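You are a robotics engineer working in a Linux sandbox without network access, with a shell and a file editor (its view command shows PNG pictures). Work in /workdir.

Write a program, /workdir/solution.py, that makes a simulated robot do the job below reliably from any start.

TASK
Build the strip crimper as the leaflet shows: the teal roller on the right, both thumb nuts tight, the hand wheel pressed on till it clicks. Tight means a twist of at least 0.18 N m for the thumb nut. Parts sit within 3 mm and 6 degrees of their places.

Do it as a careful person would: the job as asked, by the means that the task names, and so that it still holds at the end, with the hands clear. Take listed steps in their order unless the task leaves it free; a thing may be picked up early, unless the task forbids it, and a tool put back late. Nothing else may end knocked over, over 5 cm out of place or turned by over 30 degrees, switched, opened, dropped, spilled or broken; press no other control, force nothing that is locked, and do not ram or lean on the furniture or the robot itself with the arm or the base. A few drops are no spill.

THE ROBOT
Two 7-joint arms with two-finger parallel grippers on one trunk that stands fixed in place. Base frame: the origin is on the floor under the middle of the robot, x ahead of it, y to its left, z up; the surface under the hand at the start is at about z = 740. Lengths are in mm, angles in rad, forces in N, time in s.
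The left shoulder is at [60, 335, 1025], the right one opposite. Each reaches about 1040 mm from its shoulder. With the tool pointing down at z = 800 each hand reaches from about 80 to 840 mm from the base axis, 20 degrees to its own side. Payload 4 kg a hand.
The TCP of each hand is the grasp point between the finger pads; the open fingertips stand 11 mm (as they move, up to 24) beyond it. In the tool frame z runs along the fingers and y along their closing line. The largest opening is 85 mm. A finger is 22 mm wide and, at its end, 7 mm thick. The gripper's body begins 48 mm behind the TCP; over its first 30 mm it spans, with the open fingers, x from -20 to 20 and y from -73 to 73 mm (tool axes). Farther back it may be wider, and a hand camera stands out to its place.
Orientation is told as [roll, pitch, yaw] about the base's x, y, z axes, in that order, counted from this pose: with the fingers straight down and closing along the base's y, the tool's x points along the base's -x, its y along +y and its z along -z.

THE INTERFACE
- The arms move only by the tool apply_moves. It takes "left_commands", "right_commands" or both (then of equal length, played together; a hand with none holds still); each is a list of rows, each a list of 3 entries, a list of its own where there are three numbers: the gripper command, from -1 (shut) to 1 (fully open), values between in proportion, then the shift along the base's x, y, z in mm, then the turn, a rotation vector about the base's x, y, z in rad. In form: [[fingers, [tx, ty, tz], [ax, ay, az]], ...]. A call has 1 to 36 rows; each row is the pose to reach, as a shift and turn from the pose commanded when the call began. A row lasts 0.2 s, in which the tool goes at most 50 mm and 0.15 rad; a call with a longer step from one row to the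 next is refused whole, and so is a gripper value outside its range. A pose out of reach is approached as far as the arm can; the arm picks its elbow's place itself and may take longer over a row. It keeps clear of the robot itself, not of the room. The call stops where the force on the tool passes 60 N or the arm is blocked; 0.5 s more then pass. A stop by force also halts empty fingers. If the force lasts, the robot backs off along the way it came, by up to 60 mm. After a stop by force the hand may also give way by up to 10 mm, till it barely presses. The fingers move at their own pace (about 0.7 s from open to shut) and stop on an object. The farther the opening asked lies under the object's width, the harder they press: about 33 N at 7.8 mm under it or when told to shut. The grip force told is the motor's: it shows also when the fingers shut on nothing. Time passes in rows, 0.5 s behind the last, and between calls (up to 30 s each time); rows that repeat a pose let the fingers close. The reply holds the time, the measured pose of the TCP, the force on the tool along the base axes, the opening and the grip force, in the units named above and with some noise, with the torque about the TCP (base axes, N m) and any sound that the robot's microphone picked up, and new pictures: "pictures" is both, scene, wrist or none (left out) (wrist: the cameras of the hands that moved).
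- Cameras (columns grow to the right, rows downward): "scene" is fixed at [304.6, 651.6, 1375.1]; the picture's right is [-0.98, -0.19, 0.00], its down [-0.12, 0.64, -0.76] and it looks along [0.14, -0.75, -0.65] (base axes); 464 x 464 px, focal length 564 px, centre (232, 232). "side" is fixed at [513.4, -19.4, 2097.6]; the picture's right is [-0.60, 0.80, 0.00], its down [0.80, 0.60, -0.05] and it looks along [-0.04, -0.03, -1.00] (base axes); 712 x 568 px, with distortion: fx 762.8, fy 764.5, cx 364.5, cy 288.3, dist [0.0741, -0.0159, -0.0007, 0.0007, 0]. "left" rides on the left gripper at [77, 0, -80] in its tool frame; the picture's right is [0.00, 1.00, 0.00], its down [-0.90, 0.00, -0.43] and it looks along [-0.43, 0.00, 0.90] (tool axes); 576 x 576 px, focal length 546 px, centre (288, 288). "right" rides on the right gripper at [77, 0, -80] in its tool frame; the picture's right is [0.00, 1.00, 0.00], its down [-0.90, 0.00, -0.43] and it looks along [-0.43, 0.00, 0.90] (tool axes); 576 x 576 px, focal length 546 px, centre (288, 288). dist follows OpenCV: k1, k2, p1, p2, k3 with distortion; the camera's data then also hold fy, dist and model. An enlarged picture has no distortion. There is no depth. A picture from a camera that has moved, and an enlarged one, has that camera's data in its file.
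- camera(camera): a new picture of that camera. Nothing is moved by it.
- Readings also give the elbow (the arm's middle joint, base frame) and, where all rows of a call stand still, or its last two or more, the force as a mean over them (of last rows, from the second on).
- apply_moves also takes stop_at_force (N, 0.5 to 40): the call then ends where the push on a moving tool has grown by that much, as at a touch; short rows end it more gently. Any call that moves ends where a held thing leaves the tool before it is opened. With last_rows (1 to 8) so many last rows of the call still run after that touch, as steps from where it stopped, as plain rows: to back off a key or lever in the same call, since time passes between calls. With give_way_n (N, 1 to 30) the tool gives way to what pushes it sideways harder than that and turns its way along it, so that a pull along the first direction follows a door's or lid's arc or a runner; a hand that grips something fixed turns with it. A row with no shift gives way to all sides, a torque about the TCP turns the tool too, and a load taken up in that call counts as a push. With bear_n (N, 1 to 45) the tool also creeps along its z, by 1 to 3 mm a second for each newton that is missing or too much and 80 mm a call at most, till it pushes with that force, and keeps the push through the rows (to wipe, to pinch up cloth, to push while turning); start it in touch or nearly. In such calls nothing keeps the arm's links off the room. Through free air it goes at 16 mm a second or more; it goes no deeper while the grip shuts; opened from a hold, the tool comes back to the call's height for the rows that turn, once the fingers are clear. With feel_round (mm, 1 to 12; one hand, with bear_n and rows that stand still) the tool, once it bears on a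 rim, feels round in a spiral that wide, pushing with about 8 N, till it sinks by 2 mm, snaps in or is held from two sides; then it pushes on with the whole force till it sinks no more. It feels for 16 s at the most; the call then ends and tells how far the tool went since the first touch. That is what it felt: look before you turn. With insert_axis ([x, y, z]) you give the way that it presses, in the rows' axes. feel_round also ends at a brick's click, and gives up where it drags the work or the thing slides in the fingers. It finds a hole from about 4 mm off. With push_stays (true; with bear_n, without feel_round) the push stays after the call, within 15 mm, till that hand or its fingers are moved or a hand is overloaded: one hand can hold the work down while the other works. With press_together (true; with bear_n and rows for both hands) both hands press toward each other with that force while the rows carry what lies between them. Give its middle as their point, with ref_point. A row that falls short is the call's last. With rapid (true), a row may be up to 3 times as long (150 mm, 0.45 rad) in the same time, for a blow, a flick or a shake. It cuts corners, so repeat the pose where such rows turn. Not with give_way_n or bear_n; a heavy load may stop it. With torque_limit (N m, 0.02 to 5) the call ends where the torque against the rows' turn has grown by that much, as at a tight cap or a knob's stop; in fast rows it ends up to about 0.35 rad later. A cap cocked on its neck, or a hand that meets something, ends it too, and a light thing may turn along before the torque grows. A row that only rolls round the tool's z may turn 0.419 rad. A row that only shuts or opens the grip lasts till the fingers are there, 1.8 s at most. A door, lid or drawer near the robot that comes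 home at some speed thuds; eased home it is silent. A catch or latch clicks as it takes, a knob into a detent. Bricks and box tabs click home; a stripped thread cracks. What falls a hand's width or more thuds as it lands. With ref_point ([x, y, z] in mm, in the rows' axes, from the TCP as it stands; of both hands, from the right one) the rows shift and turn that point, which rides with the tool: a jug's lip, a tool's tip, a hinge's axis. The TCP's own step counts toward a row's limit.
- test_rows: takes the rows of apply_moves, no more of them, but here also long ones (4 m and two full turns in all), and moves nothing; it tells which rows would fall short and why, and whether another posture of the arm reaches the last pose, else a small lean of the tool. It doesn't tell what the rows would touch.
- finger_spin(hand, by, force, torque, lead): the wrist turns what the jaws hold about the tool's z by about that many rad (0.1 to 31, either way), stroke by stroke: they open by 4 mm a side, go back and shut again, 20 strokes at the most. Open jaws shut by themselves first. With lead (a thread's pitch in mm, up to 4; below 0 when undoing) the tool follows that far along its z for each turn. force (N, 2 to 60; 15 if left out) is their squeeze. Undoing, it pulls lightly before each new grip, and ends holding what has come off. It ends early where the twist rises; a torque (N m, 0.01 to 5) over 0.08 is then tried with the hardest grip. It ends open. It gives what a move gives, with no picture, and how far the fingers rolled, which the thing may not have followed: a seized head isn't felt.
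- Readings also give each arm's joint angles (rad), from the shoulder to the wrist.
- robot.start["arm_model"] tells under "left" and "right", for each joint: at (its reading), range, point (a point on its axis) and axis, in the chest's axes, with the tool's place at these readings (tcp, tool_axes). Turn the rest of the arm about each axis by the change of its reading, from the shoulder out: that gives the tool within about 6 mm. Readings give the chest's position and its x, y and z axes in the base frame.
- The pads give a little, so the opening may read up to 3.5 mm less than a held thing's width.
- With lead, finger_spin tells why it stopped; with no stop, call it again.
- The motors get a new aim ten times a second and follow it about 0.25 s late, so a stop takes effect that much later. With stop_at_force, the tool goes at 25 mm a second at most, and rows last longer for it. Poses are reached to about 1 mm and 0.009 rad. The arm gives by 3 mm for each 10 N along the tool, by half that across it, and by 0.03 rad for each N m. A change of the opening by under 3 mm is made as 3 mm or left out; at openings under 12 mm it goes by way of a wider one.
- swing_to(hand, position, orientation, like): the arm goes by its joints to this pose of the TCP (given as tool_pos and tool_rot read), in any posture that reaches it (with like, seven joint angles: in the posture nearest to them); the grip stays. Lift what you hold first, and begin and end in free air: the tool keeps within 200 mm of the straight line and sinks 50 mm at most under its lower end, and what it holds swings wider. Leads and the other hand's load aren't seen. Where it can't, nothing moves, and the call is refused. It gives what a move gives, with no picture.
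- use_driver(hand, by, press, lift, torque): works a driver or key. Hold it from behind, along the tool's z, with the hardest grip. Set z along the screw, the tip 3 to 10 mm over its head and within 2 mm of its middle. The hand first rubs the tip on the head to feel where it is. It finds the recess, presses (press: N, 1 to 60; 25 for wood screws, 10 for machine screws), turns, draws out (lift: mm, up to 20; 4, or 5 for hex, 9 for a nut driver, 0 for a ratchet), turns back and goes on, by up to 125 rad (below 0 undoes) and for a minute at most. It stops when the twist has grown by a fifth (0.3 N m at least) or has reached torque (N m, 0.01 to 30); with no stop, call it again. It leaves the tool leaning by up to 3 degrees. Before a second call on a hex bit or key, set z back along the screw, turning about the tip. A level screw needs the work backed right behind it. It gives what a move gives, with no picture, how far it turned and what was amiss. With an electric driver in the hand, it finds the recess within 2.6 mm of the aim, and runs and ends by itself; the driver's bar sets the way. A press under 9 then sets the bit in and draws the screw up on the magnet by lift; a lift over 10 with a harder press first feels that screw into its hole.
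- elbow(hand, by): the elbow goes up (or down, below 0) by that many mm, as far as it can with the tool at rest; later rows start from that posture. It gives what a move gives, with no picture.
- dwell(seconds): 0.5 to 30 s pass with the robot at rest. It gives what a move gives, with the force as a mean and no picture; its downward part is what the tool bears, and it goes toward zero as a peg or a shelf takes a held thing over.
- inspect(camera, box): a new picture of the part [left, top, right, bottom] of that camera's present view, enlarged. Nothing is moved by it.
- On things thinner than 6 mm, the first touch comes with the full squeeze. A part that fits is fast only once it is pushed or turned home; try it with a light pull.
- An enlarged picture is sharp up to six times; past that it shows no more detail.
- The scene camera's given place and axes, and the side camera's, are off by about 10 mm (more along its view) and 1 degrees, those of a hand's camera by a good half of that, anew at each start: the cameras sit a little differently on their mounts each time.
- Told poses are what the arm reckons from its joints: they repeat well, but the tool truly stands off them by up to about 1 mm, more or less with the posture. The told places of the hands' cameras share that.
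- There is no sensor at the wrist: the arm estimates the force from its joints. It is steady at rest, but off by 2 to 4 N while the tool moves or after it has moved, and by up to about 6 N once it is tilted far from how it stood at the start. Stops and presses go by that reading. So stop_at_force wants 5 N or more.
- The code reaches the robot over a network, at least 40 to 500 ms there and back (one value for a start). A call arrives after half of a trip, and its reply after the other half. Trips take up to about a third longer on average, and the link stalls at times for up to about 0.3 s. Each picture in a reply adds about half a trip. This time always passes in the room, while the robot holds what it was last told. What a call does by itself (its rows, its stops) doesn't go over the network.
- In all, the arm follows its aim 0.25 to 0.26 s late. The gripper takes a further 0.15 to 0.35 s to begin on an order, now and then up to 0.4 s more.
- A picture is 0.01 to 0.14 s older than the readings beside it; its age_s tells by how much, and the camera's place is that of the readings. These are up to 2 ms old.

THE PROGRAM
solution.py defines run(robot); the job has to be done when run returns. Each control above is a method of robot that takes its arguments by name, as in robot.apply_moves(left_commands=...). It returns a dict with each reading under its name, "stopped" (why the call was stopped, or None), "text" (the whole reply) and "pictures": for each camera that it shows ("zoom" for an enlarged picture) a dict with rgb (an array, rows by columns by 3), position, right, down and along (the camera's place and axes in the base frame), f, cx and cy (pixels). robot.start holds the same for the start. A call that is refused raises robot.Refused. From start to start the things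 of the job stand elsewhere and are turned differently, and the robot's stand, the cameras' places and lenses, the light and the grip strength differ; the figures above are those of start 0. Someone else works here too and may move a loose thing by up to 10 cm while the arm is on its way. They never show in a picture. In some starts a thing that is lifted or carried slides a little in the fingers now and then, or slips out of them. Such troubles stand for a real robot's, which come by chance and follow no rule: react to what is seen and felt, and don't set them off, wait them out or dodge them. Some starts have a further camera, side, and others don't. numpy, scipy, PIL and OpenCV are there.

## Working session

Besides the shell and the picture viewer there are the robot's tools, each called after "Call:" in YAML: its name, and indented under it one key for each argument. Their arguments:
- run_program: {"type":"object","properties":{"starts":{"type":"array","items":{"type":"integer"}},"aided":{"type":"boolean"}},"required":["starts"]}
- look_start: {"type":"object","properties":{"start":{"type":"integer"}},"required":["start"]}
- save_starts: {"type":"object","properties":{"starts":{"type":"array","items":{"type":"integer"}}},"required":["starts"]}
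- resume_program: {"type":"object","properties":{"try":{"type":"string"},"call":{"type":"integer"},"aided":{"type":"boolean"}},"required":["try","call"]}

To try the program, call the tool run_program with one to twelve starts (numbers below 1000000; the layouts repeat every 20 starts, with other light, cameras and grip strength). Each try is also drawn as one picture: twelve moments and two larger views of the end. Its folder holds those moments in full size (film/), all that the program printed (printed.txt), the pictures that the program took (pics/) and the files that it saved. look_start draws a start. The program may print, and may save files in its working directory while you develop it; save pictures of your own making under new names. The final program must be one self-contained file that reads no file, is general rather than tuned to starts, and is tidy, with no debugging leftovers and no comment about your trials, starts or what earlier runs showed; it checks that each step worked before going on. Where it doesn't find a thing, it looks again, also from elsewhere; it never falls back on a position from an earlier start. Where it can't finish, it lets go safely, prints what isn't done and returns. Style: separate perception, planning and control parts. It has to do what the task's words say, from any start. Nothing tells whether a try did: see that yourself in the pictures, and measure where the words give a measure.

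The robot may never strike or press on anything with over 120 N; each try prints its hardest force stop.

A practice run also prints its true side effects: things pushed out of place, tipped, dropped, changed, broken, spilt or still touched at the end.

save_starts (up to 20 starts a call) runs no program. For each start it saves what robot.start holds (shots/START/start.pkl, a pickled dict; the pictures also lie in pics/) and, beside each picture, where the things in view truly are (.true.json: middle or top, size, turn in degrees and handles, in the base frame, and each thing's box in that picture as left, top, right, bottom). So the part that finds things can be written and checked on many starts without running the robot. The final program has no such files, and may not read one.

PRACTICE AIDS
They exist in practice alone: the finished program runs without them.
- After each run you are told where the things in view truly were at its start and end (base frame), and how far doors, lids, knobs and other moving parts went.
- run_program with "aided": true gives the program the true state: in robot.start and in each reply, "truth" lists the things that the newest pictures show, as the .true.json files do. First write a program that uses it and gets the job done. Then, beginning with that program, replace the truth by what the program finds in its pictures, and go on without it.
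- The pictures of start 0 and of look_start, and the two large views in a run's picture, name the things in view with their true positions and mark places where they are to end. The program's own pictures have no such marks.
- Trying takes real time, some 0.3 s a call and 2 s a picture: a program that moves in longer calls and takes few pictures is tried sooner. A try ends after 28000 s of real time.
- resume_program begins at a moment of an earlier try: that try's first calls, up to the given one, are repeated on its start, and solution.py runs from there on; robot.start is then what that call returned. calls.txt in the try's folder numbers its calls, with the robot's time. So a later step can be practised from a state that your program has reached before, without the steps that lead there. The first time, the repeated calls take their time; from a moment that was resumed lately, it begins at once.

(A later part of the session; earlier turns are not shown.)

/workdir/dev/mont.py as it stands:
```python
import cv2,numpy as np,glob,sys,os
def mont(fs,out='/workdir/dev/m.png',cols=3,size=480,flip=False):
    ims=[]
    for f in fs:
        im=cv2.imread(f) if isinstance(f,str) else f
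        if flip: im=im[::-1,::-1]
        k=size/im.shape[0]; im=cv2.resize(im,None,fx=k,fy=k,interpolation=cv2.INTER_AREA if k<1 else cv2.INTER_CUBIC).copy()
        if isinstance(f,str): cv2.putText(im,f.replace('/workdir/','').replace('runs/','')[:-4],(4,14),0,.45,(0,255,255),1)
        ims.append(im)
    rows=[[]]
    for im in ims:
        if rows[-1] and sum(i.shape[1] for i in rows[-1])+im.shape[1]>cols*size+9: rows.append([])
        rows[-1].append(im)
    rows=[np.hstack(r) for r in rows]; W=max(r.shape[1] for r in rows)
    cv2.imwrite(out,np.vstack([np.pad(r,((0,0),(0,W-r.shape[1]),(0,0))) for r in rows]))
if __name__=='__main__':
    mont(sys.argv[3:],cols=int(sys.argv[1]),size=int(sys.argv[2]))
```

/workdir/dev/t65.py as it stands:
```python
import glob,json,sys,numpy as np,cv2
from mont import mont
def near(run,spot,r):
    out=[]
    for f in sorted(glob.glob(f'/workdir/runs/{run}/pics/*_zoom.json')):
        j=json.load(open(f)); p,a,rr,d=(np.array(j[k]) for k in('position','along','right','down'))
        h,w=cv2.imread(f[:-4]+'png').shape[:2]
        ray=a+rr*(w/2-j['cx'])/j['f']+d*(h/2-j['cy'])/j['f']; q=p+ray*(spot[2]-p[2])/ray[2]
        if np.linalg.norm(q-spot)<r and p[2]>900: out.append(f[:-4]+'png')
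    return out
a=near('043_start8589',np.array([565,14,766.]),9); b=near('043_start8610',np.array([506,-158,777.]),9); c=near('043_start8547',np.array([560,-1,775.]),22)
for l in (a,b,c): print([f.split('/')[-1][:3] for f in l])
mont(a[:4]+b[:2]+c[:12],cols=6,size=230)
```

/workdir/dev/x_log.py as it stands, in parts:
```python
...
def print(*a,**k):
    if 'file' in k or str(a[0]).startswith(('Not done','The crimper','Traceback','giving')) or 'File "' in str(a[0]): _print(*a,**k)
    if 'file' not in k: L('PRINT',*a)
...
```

View /workdir/dev/m.png

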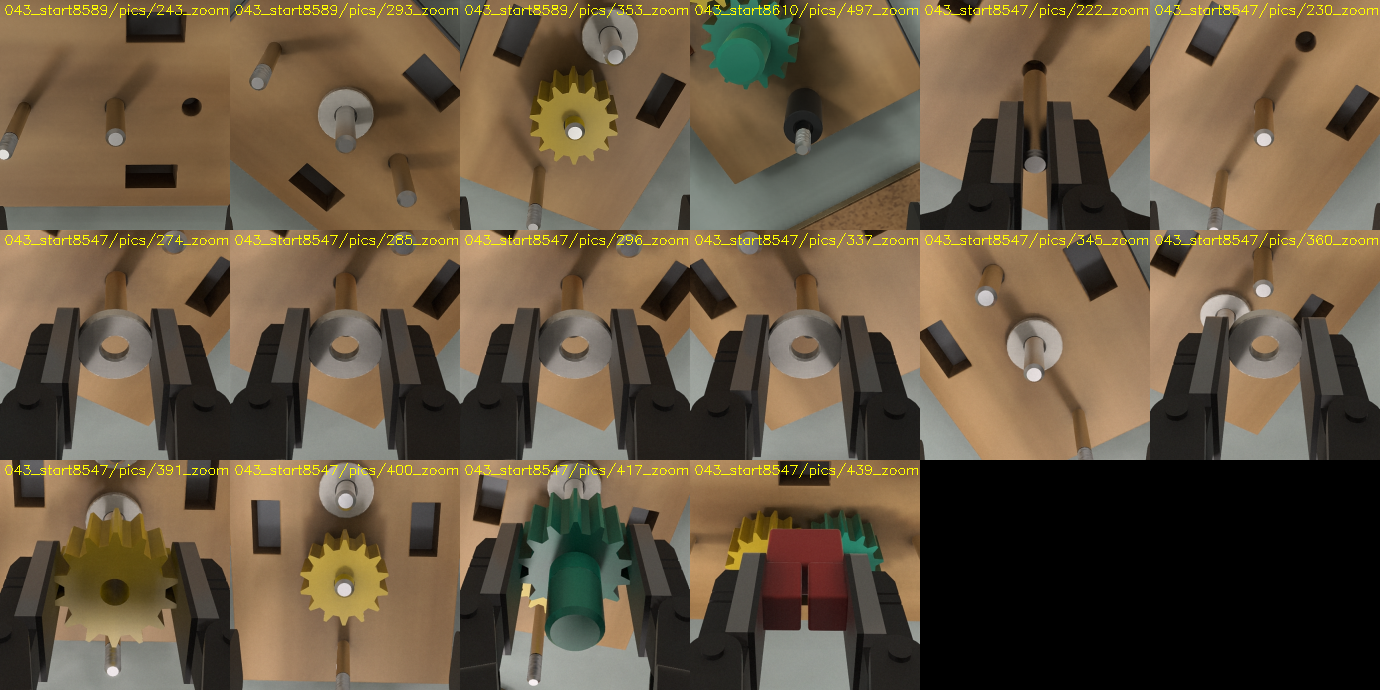

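Call:
run_program:
  starts: [8631,8652,8673,8694,8715,8736,8757,8778,8799,8820]

```text
start 8631: the program ran to its end; ended at 1486 s after 610 calls; force stops 0; side effects: none; picture: runs/044_start8631/film.png
truly, at the start (base frame, mm): crimper base middle [485.0, 33.0, 775.0], turned -100.0 degrees; axle pin middle [570.0, 340.0, 772.0], turned -90.0 degrees; thick washer middle [570.0, 246.0, 758.0], turned -90.0 degrees; spacer middle [376.0, -300.0, 748.0], turned 90.0 degrees; slotted strip guide middle [430.0, 330.0, 767.0], turned -90.0 degrees; axle pin middle [570.0, 295.0, 772.0], turned -90.0 degrees; thick washer middle [570.0, 208.0, 758.0], turned -90.0 degrees; spacer middle [495.0, -215.0, 761.0], turned -90.0 degrees; slotted strip guide middle [636.0, 254.0, 759.0], turned -124.0 degrees; short fluted roller middle [571.0, 432.0, 751.0], turned 146.0 degrees; necked fluted roller middle [517.0, 220.0, 771.0], turned 101.0 degrees; top plate middle [565.0, -230.0, 762.0], turned -90.0 degrees; thumb nut middle [357.0, -77.0, 746.0], turned 162.0 degrees; thumb nut middle [353.0, -172.0, 746.0], turned 77.0 degrees; hand wheel middle [455.0, -288.0, 759.0], turned -90.0 degrees; board of rollers middle [500.0, 280.0, 751.0], turned -90.0 degrees
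truly, at the end (base frame, mm): crimper base middle [485.0, 33.0, 775.0], turned -100.0 degrees; axle pin middle [488.0, 50.0, 773.0], turned -159.0 degrees; thick washer middle [488.0, 50.0, 766.0], turned 155.0 degrees; spacer middle [475.0, -24.0, 777.0], turned 113.0 degrees; slotted strip guide middle [450.0, 39.0, 768.0], turned -100.0 degrees; thick washer middle [482.0, 16.0, 766.0], turned -145.0 degrees; spacer middle [496.0, 90.0, 777.0], turned -42.0 degrees; slotted strip guide middle [521.0, 27.0, 768.0], turned -100.0 degrees; short fluted roller middle [488.0, 50.0, 779.0], turned 54.0 degrees; necked fluted roller middle [482.0, 17.0, 791.0], turned 13.0 degrees; top plate middle [485.0, 33.0, 793.0], turned -100.0 degrees; thumb nut middle [495.0, 90.0, 802.0], turned 165.0 degrees; thumb nut middle [475.0, -24.0, 802.0], turned 55.0 degrees; hand wheel middle [482.0, 17.0, 816.0], turned -50.0 degrees; board of rollers middle [500.0, 280.0, 751.0], turned -90.0 degrees; board of frame parts middle [500.0, -230.0, 750.0], turned -90.0 degrees
The crimper is built.

start 8652: the program ran to its end; ended at 1450 s after 574 calls; force stops 0; side effects: none; picture: runs/044_start8652/film.png
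truly, at the start (base frame, mm): crimper base middle [478.0, 16.0, 775.0], turned -87.0 degrees; axle pin middle [513.0, 324.0, 772.0], turned -92.0 degrees; thick washer middle [509.0, 230.0, 758.0], turned -92.0 degrees; spacer middle [285.0, -17.0, 753.0], turned -78.0 degrees; slotted strip guide middle [373.0, 319.0, 767.0], turned -92.0 degrees; axle pin middle [511.0, 279.0, 772.0], turned -92.0 degrees; thick washer middle [508.0, 192.0, 758.0], turned -92.0 degrees; spacer middle [445.0, -215.0, 761.0], turned -90.0 degrees; slotted strip guide middle [288.0, 297.0, 759.0], turned 52.0 degrees; short fluted roller middle [439.0, 419.0, 751.0], turned 5.0 degrees; necked fluted roller middle [424.0, 202.0, 771.0], turned 4.0 degrees; top plate middle [515.0, -230.0, 762.0], turned -90.0 degrees; thumb nut middle [286.0, -71.0, 746.0], turned 101.0 degrees; thumb nut middle [380.0, -224.0, 754.0], turned -90.0 degrees; hand wheel middle [405.0, -288.0, 759.0], turned -90.0 degrees; board of rollers middle [441.0, 267.0, 751.0], turned -92.0 degrees
truly, at the end (base frame, mm): crimper base middle [478.0, 16.0, 775.0], turned -88.0 degrees; axle pin middle [477.0, 34.0, 773.0], turned -134.0 degrees; thick washer middle [479.0, -1.0, 766.0], turned -60.0 degrees; spacer middle [476.0, 74.0, 777.0], turned -76.0 degrees; slotted strip guide middle [514.0, 18.0, 768.0], turned -88.0 degrees; axle pin middle [479.0, -1.0, 773.0], turned -134.0 degrees; thick washer middle [477.0, 34.0, 766.0], turned -48.0 degrees; spacer middle [481.0, -42.0, 777.0], turned -42.0 degrees; slotted strip guide middle [442.0, 15.0, 768.0], turned -87.0 degrees; short fluted roller middle [477.0, 34.0, 779.0], turned -62.0 degrees; necked fluted roller middle [479.0, -1.0, 791.0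], turned -50.0 degrees; top plate middle [478.0, 17.0, 793.0], turned -88.0 degrees; thumb nut middle [476.0, 74.0, 802.0], turned 108.0 degrees; thumb nut middle [481.0, -42.0, 802.0], turned -101.0 degrees; hand wheel middle [479.0, -1.0, 816.0], turned -77.0 degrees; board of rollers middle [441.0, 267.0, 751.0], turned -92.0 degrees
The crimper is built.

start 8673: the program ran to its end; ended at 1768 s after 752 calls; force stops 0; side effects: none; picture: runs/044_start8673/film.png
truly, at the start (base frame, mm): crimper base middle [482.0, -46.0, 775.0], turned -101.0 degrees; axle pin middle [574.0, 231.0, 772.0], turned -92.0 degrees; thick washer middle [570.0, 138.0, 758.0], turned -92.0 degrees; spacer middle [684.0, -365.0, 753.0], turned 94.0 degrees; slotted strip guide middle [433.0, 227.0, 767.0], turned -92.0 degrees; axle pin middle [572.0, 186.0, 772.0], turned -92.0 degrees; thick washer middle [569.0, 100.0, 758.0], turned -92.0 degrees; spacer middle [495.0, -315.0, 761.0], turned -90.0 degrees; slotted strip guide middle [356.0, 154.0, 746.0], turned -95.0 degrees; short fluted roller middle [461.0, 357.0, 751.0], turned -48.0 degrees; necked fluted roller middle [523.0, 117.0, 771.0], turned 176.0 degrees; top plate middle [565.0, -330.0, 762.0], turned -90.0 degrees; thumb nut middle [382.0, -283.0, 750.0], turned 145.0 degrees; thumb nut middle [430.0, -324.0, 754.0], turned -90.0 degrees; hand wheel middle [455.0, -388.0, 759.0], turned -90.0 degrees; board of rollers middle [501.0, 174.0, 751.0], turned -92.0 degrees
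truly, at the end (base frame, mm): crimper base middle [482.0, -46.0, 775.0], turned -101.0 degrees; axle pin middle [479.0, -63.0, 773.0], turned -131.0 degrees; thick washer middle [486.0, -29.0, 766.0], turned 152.0 degrees; spacer middle [471.0, -103.0, 777.0], turned -127.0 degrees; slotted strip guide middle [518.0, -54.0, 768.0], turned -101.0 degrees; axle pin middle [486.0, -29.0, 773.0], turned -146.0 degrees; thick washer middle [479.0, -63.0, 766.0], turned -135.0 degrees; spacer middle [494.0, 10.0, 777.0], turned -38.0 degrees; slotted strip guide middle [447.0, -39.0, 768.0], turned 79.0 degrees; short fluted roller middle [486.0, -29.0, 779.0], turned -126.0 degrees; necked fluted roller middle [479.0, -63.0, 791.0], turned 86.0 degrees; top plate middle [482.0, -46.0, 793.0], turned -101.0 degrees; thumb nut middle [471.0, -103.0, 802.0], turned 126.0 degrees; thumb nut middle [494.0, 11.0, 802.0], turned -99.0 degrees; hand wheel middle [479.0, -63.0, 816.0], turned -52.0 degrees; board of frame parts middle [500.0, -330.0, 750.0], turned -90.0 degrees
left thumb nut: the nut is no longer where it was
right thumb nut: the fingers met something beside the nut
The crimper is built.

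start 8694: the program ran to its end; ended at 1545 s after 617 calls; force stops 0; side effects: none; picture: runs/044_start8694/film.png
truly, at the start (base frame, mm): crimper base middle [570.0, -23.0, 775.0], turned -80.0 degrees; axle pin middle [624.0, 270.0, 772.0], turned -91.0 degrees; thick washer middle [622.0, 176.0, 758.0], turned -91.0 degrees; spacer middle [505.0, -413.0, 753.0], turned 79.0 degrees; slotted strip guide middle [484.0, 263.0, 767.0], turned -91.0 degrees; axle pin middle [623.0, 225.0, 772.0], turned -91.0 degrees; thick washer middle [622.0, 138.0, 758.0], turned -91.0 degrees; spacer middle [545.0, -265.0, 761.0], turned -90.0 degrees; slotted strip guide middle [409.0, 244.0, 759.0], turned -97.0 degrees; short fluted roller middle [558.0, 378.0, 751.0], turned -110.0 degrees; necked fluted roller middle [558.0, 145.0, 771.0], turned 30.0 degrees; top plate middle [615.0, -280.0, 762.0], turned -90.0 degrees; thumb nut middle [390.0, -214.0, 746.0], turned 102.0 degrees; thumb nut middle [480.0, -274.0, 754.0], turned -90.0 degrees; hand wheel middle [505.0, -338.0, 759.0], turned -90.0 degrees; board of frame parts middle [550.0, -280.0, 750.0], turned -90.0 degrees
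truly, at the end (base frame, mm): crimper base middle [568.0, -22.0, 775.0], turned -80.0 degrees; thick washer middle [565.0, -5.0, 766.0], turned -36.0 degrees; spacer middle [579.0, -79.0, 777.0], turned 165.0 degrees; slotted strip guide middle [604.0, -15.0, 768.0], turned -80.0 degrees; axle pin middle [565.0, -5.0, 773.0], turned -140.0 degrees; thick washer middle [571.0, -39.0, 766.0], turned -51.0 degrees; slotted strip guide middle [533.0, -29.0, 768.0], turned -80.0 degrees; short fluted roller middle [565.0, -5.0, 779.0], turned -157.0 degrees; necked fluted roller middle [572.0, -38.0, 791.0], turned -16.0 degrees; top plate middle [568.0, -21.0, 793.0], turned -80.0 degrees; thumb nut middle [578.0, -79.0, 802.0], turned 69.0 degrees; thumb nut middle [558.0, 35.0, 802.0], turned -93.0 degrees; hand wheel middle [572.0, -38.0, 816.0], turned -30.0 degrees; board of frame parts middle [550.0, -280.0, 750.0], turned -90.0 degrees; board of rollers middle [553.0, 212.0, 751.0], turned -91.0 degrees
right spacer: the spacer is no longer where it was
The crimper is built.

start 8715: the program ran to its end; ended at 1444 s after 623 calls; force stops 0; side effects: none; picture: runs/044_start8715/film.png
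truly, at the start (base frame, mm): crimper base middle [471.0, -55.0, 775.0], turned -128.0 degrees; axle pin middle [523.0, 254.0, 772.0], turned -78.0 degrees; thick washer middle [542.0, 162.0, 758.0], turned -78.0 degrees; spacer middle [404.0, -482.0, 753.0], turned -16.0 degrees; slotted strip guide middle [387.0, 216.0, 767.0], turned -78.0 degrees; axle pin middle [532.0, 210.0, 772.0], turned -78.0 degrees; thick washer middle [549.0, 125.0, 758.0], turned -78.0 degrees; spacer middle [445.0, -315.0, 761.0], turned -90.0 degrees; slotted strip guide middle [359.0, 294.0, 746.0], turned -20.0 degrees; short fluted roller middle [436.0, 230.0, 759.0], turned 5.0 degrees; necked fluted roller middle [469.0, 86.0, 771.0], turned -153.0 degrees; top plate middle [515.0, -330.0, 762.0], turned -90.0 degrees; thumb nut middle [320.0, -247.0, 746.0], turned -56.0 degrees; thumb nut middle [294.0, -307.0, 746.0], turned 155.0 degrees; hand wheel middle [305.0, -384.0, 751.0], turned -50.0 degrees; board of rollers middle [466.0, 181.0, 751.0], turned -78.0 degrees
truly, at the end (base frame, mm): crimper base middle [470.0, -55.0, 775.0], turned -128.0 degrees; axle pin middle [460.0, -69.0, 773.0], turned -101.0 degrees; thick washer middle [460.0, -69.0, 766.0], turned -103.0 degrees; spacer middle [435.0, -101.0, 777.0], turned 52.0 degrees; slotted strip guide middle [499.0, -78.0, 768.0], turned -128.0 degrees; axle pin middle [481.0, -42.0, 773.0], turned -100.0 degrees; thick washer middle [481.0, -42.0, 766.0], turned 93.0 degrees; spacer middle [506.0, -10.0, 777.0], turned -53.0 degrees; slotted strip guide middle [442.0, -33.0, 768.0], turned 52.0 degrees; short fluted roller middle [481.0, -42.0, 779.0], turned -102.0 degrees; necked fluted roller middle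 [460.0, -69.0, 791.0], turned 113.0 degrees; top plate middle [471.0, -56.0, 793.0], turned -128.0 degrees; thumb nut middle [506.0, -10.0, 802.0], turned -119.0 degrees; thumb nut middle [435.0, -101.0, 802.0], turned 167.0 degrees; hand wheel middle [460.0, -69.0, 816.0], turned 2.0 degrees; board of frame parts middle [450.0, -330.0, 750.0], turned -90.0 degrees
The crimper is built.

start 8736: the program ran to its end; ended at 1452 s after 634 calls; force stops 0; side effects: none; picture: runs/044_start8736/film.png
truly, at the start (base frame, mm): crimper base middle [435.0, -27.0, 775.0], turned -113.0 degrees; axle pin middle [503.0, 284.0, 772.0], turned -86.0 degrees; thick washer middle [509.0, 190.0, 758.0], turned -86.0 degrees; spacer middle [297.0, -256.0, 753.0], turned 79.0 degrees; slotted strip guide middle [364.0, 265.0, 767.0], turned -86.0 degrees; axle pin middle [506.0, 239.0, 772.0], turned -86.0 degrees; thick washer middle [512.0, 152.0, 758.0], turned -86.0 degrees; spacer middle [445.0, -265.0, 761.0], turned -90.0 degrees; slotted strip guide middle [338.0, 376.0, 759.0], turned 31.0 degrees; short fluted roller middle [420.0, 281.0, 759.0], turned 91.0 degrees; necked fluted roller middle [423.0, 158.0, 771.0], turned -163.0 degrees; top plate middle [515.0, -280.0, 762.0], turned -90.0 degrees; thumb nut middle [380.0, -218.0, 754.0], turned -90.0 degrees; thumb nut middle [303.0, -204.0, 746.0], turned 127.0 degrees; hand wheel middle [405.0, -338.0, 759.0], turned -90.0 degrees; board of rollers middle [437.0, 220.0, 751.0], turned -86.0 degrees
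truly, at the end (base frame, mm): crimper base middle [435.0, -27.0, 775.0], turned -112.0 degrees; axle pin middle [429.0, -43.0, 773.0], turned -151.0 degrees; thick washer middle [429.0, -44.0, 766.0], turned -97.0 degrees; spacer middle [413.0, -81.0, 777.0], turned 71.0 degrees; slotted strip guide middle [468.0, -41.0, 768.0], turned -112.0 degrees; axle pin middle [442.0, -11.0, 773.0], turned -154.0 degrees; thick washer middle [442.0, -11.0, 766.0], turned -80.0 degrees; spacer middle [458.0, 27.0, 777.0], turned -68.0 degrees; slotted strip guide middle [402.0, -14.0, 768.0], turned -112.0 degrees; short fluted roller middle [443.0, -11.0, 779.0], turned 43.0 degrees; necked fluted roller middle [428.0, -43.0, 791.0], turned -160.0 degrees; top plate middle [435.0, -27.0, 793.0], turned -112.0 degrees; thumb nut middle [413.0, -81.0, 802.0], turned -128.0 degrees; thumb nut middle [458.0, 26.0, 802.0], turned 124.0 degrees; hand wheel middle [428.0, -43.0, 816.0], turned -23.0 degrees; board of frame parts middle [450.0, -280.0, 750.0], turned -90.0 degrees
yellow roller: the yellow roller is no longer where it was
The crimper is built.

start 8757: the program ran to its end; ended at 1562 s after 598 calls; force stops 0; side effects: none; picture: runs/044_start8757/film.png
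truly, at the start (base frame, mm): crimper base middle [409.0, -70.0, 775.0], turned -97.0 degrees; axle pin middle [470.0, 227.0, 772.0], turned -94.0 degrees; thick washer middle [463.0, 133.0, 758.0], turned -94.0 degrees; spacer middle [567.0, -319.0, 753.0], turned 159.0 degrees; slotted strip guide middle [330.0, 227.0, 767.0], turned -94.0 degrees; axle pin middle [467.0, 182.0, 772.0], turned -94.0 degrees; thick washer middle [460.0, 95.0, 758.0], turned -94.0 degrees; spacer middle [395.0, -315.0, 761.0], turned -90.0 degrees; slotted strip guide middle [246.0, 160.0, 759.0], turned 146.0 degrees; short fluted roller middle [495.0, 273.0, 757.0], turned 77.0 degrees; necked fluted roller middle [381.0, 216.0, 771.0], turned 102.0 degrees; top plate middle [465.0, -330.0, 762.0], turned -90.0 degrees; thumb nut middle [330.0, -268.0, 754.0], turned -90.0 degrees; thumb nut middle [248.0, -287.0, 746.0], turned -51.0 degrees; hand wheel middle [355.0, -388.0, 759.0], turned -90.0 degrees; board of rollers middle [396.0, 172.0, 751.0], turned -94.0 degrees
truly, at the end (base frame, mm): crimper base middle [409.0, -70.0, 775.0], turned -97.0 degrees; axle pin middle [407.0, -87.0, 773.0], turned -146.0 degrees; thick washer middle [407.0, -87.0, 766.0], turned -72.0 degrees; spacer middle [417.0, -13.0, 777.0], turned -148.0 degrees; slotted strip guide middle [373.0, -66.0, 768.0], turned -97.0 degrees; axle pin middle [411.0, -53.0, 773.0], turned -131.0 degrees; thick washer middle [412.0, -53.0, 766.0], turned -58.0 degrees; spacer middle [403.0, -128.0, 777.0], turned -22.0 degrees; slotted strip guide middle [445.0, -74.0, 768.0], turned 83.0 degrees; short fluted roller middle [411.0, -53.0, 779.0], turned -71.0 degrees; necked fluted roller middle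 [407.0, -87.0, 791.0], turned 44.0 degrees; top plate middle [409.0, -70.0, 793.0], turned -97.0 degrees; thumb nut middle [416.0, -13.0, 802.0], turned -99.0 degrees; thumb nut middle [402.0, -128.0, 802.0], turned -70.0 degrees; hand wheel middle [407.0, -87.0, 816.0], turned -46.0 degrees; board of frame parts middle [400.0, -330.0, 750.0], turned -90.0 degrees
The crimper is built.

start 8778: the program ran to its end; ended at 1464 s after 602 calls; force stops 0; side effects: none; picture: runs/044_start8778/film.png
truly, at the start (base frame, mm): crimper base middle [455.0, -14.0, 775.0], turned -73.0 degrees; axle pin middle [520.0, 279.0, 772.0], turned -97.0 degrees; thick washer middle [509.0, 186.0, 758.0], turned -97.0 degrees; spacer middle [295.0, -3.0, 753.0], turned -29.0 degrees; slotted strip guide middle [380.0, 286.0, 767.0], turned -97.0 degrees; axle pin middle [515.0, 235.0, 772.0], turned -97.0 degrees; thick washer middle [505.0, 148.0, 758.0], turned -97.0 degrees; spacer middle [445.0, -258.0, 761.0], turned -90.0 degrees; slotted strip guide middle [293.0, 291.0, 759.0], turned 46.0 degrees; short fluted roller middle [662.0, 248.0, 751.0], turned 65.0 degrees; necked fluted roller middle [431.0, 195.0, 771.0], turned -154.0 degrees; top plate middle [515.0, -272.0, 762.0], turned -90.0 degrees; thumb nut middle [295.0, -168.0, 746.0], turned -141.0 degrees; thumb nut middle [333.0, -253.0, 751.0], turned -135.0 degrees; hand wheel middle [406.0, -331.0, 759.0], turned -90.0 degrees; crimper leaflet middle [711.0, -44.0, 873.0], turned -92.0 degrees
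truly, at the end (base frame, mm): crimper base middle [456.0, -14.0, 775.0], turned -74.0 degrees; axle pin middle [461.0, -31.0, 773.0], turned -155.0 degrees; thick washer middle [461.0, -31.0, 766.0], turned -52.0 degrees; spacer middle [439.0, 41.0, 777.0], turned -27.0 degrees; slotted strip guide middle [490.0, -3.0, 768.0], turned -73.0 degrees; axle pin middle [450.0, 3.0, 773.0], turned -125.0 degrees; thick washer middle [451.0, 2.0, 766.0], turned -51.0 degrees; spacer middle [472.0, -70.0, 777.0], turned -28.0 degrees; slotted strip guide middle [421.0, -25.0, 768.0], turned -73.0 degrees; short fluted roller middle [451.0, 3.0, 779.0], turned -73.0 degrees; necked fluted roller middle [460.0, -30.0, 791.0], turned 166.0 degrees; top plate middle [455.0, -14.0, 793.0], turned -73.0 degrees; thumb nut middle [439.0, 42.0, 802.0], turned -149.0 degrees; thumb nut middle [472.0, -70.0, 802.0], turned 148.0 degrees; hand wheel middle [460.0, -30.0, 816.0], turned -64.0 degrees; board of frame parts middle [450.0, -273.0, 750.0], turned -90.0 degrees
The crimper is built.

start 8799: the program ran to its end; ended at 1673 s after 619 calls; force stops 0; side effects: none; picture: runs/044_start8799/film.png
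truly, at the start (base frame, mm): crimper base middle [387.0, 5.0, 775.0], turned -98.0 degrees; axle pin middle [476.0, 353.0, 772.0], turned -89.0 degrees; thick washer middle [478.0, 259.0, 758.0], turned -89.0 degrees; spacer middle [236.0, -122.0, 753.0], turned 86.0 degrees; slotted strip guide middle [336.0, 340.0, 767.0], turned -89.0 degrees; axle pin middle [477.0, 308.0, 772.0], turned -89.0 degrees; thick washer middle [479.0, 221.0, 758.0], turned -89.0 degrees; spacer middle [395.0, -215.0, 761.0], turned -90.0 degrees; slotted strip guide middle [248.0, 420.0, 759.0], turned -39.0 degrees; short fluted roller middle [336.0, 278.0, 759.0], turned 124.0 degrees; necked fluted roller middle [414.0, 215.0, 771.0], turned 23.0 degrees; top plate middle [465.0, -230.0, 762.0], turned -90.0 degrees; thumb nut middle [258.0, -171.0, 746.0], turned 3.0 degrees; thumb nut middle [257.0, -292.0, 746.0], turned -135.0 degrees; hand wheel middle [355.0, -288.0, 759.0], turned -90.0 degrees; board of rollers middle [407.0, 292.0, 751.0], turned -89.0 degrees
truly, at the end (base frame, mm): crimper base middle [386.0, 5.0, 775.0], turned -98.0 degrees; axle pin middle [384.0, -13.0, 773.0], turned -158.0 degrees; thick washer middle [389.0, 22.0, 766.0], turned -65.0 degrees; spacer middle [395.0, 62.0, 777.0], turned 93.0 degrees; slotted strip guide middle [422.0, -1.0, 768.0], turned -98.0 degrees; axle pin middle [389.0, 22.0, 773.0], turned -127.0 degrees; thick washer middle [384.0, -12.0, 766.0], turned -68.0 degrees; spacer middle [378.0, -52.0, 777.0], turned -97.0 degrees; slotted strip guide middle [350.0, 10.0, 768.0], turned 82.0 degrees; short fluted roller middle [388.0, 22.0, 779.0], turned 82.0 degrees; necked fluted roller middle [384.0, -12.0,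 791.0], turned -35.0 degrees; top plate middle [386.0, 4.0, 793.0], turned -98.0 degrees; thumb nut middle [395.0, 62.0, 802.0], turned -35.0 degrees; thumb nut middle [378.0, -53.0, 802.0], turned -146.0 degrees; hand wheel middle [384.0, -12.0, 816.0], turned -49.0 degrees; board of rollers middle [407.0, 292.0, 751.0], turned -89.0 degrees
The crimper is built.

start 8820: the program ran to its end; ended at 1605 s after 625 calls; force stops 0; side effects: none; picture: runs/044_start8820/film.png
truly, at the start (base frame, mm): crimper base middle [446.0, 4.0, 775.0], turned -102.0 degrees; axle pin middle [515.0, 289.0, 772.0], turned -94.0 degrees; thick washer middle [508.0, 195.0, 758.0], turned -94.0 degrees; spacer middle [599.0, -300.0, 753.0], turned 151.0 degrees; slotted strip guide middle [375.0, 289.0, 767.0], turned -94.0 degrees; axle pin middle [512.0, 244.0, 772.0], turned -94.0 degrees; thick washer middle [506.0, 157.0, 758.0], turned -94.0 degrees; spacer middle [445.0, -265.0, 761.0], turned -90.0 degrees; slotted strip guide middle [580.0, 161.0, 746.0], turned -69.0 degrees; short fluted roller middle [565.0, 265.0, 756.0], turned -71.0 degrees; necked fluted roller middle [414.0, 154.0, 771.0], turned -12.0 degrees; top plate middle [515.0, -280.0, 762.0], turned -90.0 degrees; thumb nut middle [303.0, -181.0, 746.0], turned -80.0 degrees; thumb nut middle [297.0, -350.0, 746.0], turned 167.0 degrees; hand wheel middle [405.0, -338.0, 759.0], turned -90.0 degrees; board of rollers middle [441.0, 234.0, 751.0], turned -94.0 degrees
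truly, at the end (base frame, mm): crimper base middle [446.0, 4.0, 775.0], turned -102.0 degrees; axle pin middle [443.0, -14.0, 773.0], turned -151.0 degrees; thick washer middle [443.0, -14.0, 766.0], turned -77.0 degrees; spacer middle [458.0, 61.0, 777.0], turned -145.0 degrees; slotted strip guide middle [481.0, -4.0, 768.0], turned -101.0 degrees; axle pin middle [450.0, 20.0, 773.0], turned -121.0 degrees; thick washer middle [450.0, 20.0, 766.0], turned -62.0 degrees; spacer middle [435.0, -53.0, 777.0], turned -57.0 degrees; slotted strip guide middle [411.0, 11.0, 768.0], turned -102.0 degrees; short fluted roller middle [450.0, 20.0, 779.0], turned -153.0 degrees; necked fluted roller middle [443.0, -14.0, 791.0], turned -13.0 degrees; top plate middle [446.0, 3.0, 793.0], turned -101.0 degrees; thumb nut middle [458.0, 60.0, 802.0], turned -77.0 degrees; thumb nut middle [434.0, -53.0, 802.0], turned -178.0 degrees; hand wheel middle [443.0, -14.0, 816.0], turned -52.0 degrees; board of frame parts middle [450.0, -280.0, 750.0], turned -90.0 degrees
The crimper is built.
```

```bash
cd /workdir/dev; sed -i '/^a=near/,$d' t65.py; cat >> t65.py <<'E'
a=near('044_start8631',np.array([482,16,773.]),9); b=near('044_start8694',np.array([571,-39,773.]),9); c=near('044_start8694',np.array([558,35,777.]),9)
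for l in (a,b,c): print([f.split('/')[-1][:3] for f in l])
last=lambda r:sorted(glob.glob(f'/workdir/runs/{r}/pics/*_zoom.png'))[-1]
mont(a[:2]+[last('044_start8631')]+b[:2]+c[:1]+[last('044_start8694')],cols=7,size=200)
E
python t65.py; cd ..; cmp solution.py runs/044_start8820/solution.py && echo same; sed -n 1,30p solution.py; grep -n "print(" solution.py
```

```text
['264', '322', '545']
['251', '258', '311', '364', '561']
['457']
same
"""Builds the strip crimper with a two-armed robot.

Parts are found by colour in the hand cameras' pictures and measured by fitting
edge models to enlarged views. Lengths are in mm, angles in rad, forces in N.
"""
from collections import defaultdict
from contextlib import contextmanager, suppress
from dataclasses import dataclass
from functools import cache, cached_property
from itertools import product

import cv2
import numpy as np
from scipy.spatial.transform import Rotation

# =============================================================================
# Geometry
# =============================================================================

X, Y, Z = np.eye(3)


def unit(v):
    v = np.asarray(v, float)
    return v / (np.linalg.norm(v, axis=-1, keepdims=True) + 1e-12)


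def turn(vector):
    return Rotation.from_rotvec(vector).as_matrix()

2333:                print(f'{label}: {setback}')
2375:    print('Not done: ' + ', '.join(seat.label for seat in job.to_do) if job.to_do else 'The crimper is built.')
```

View /workdir/dev/m.png

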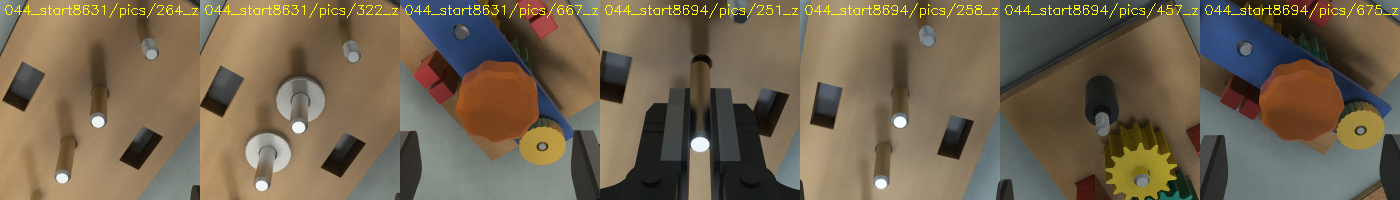

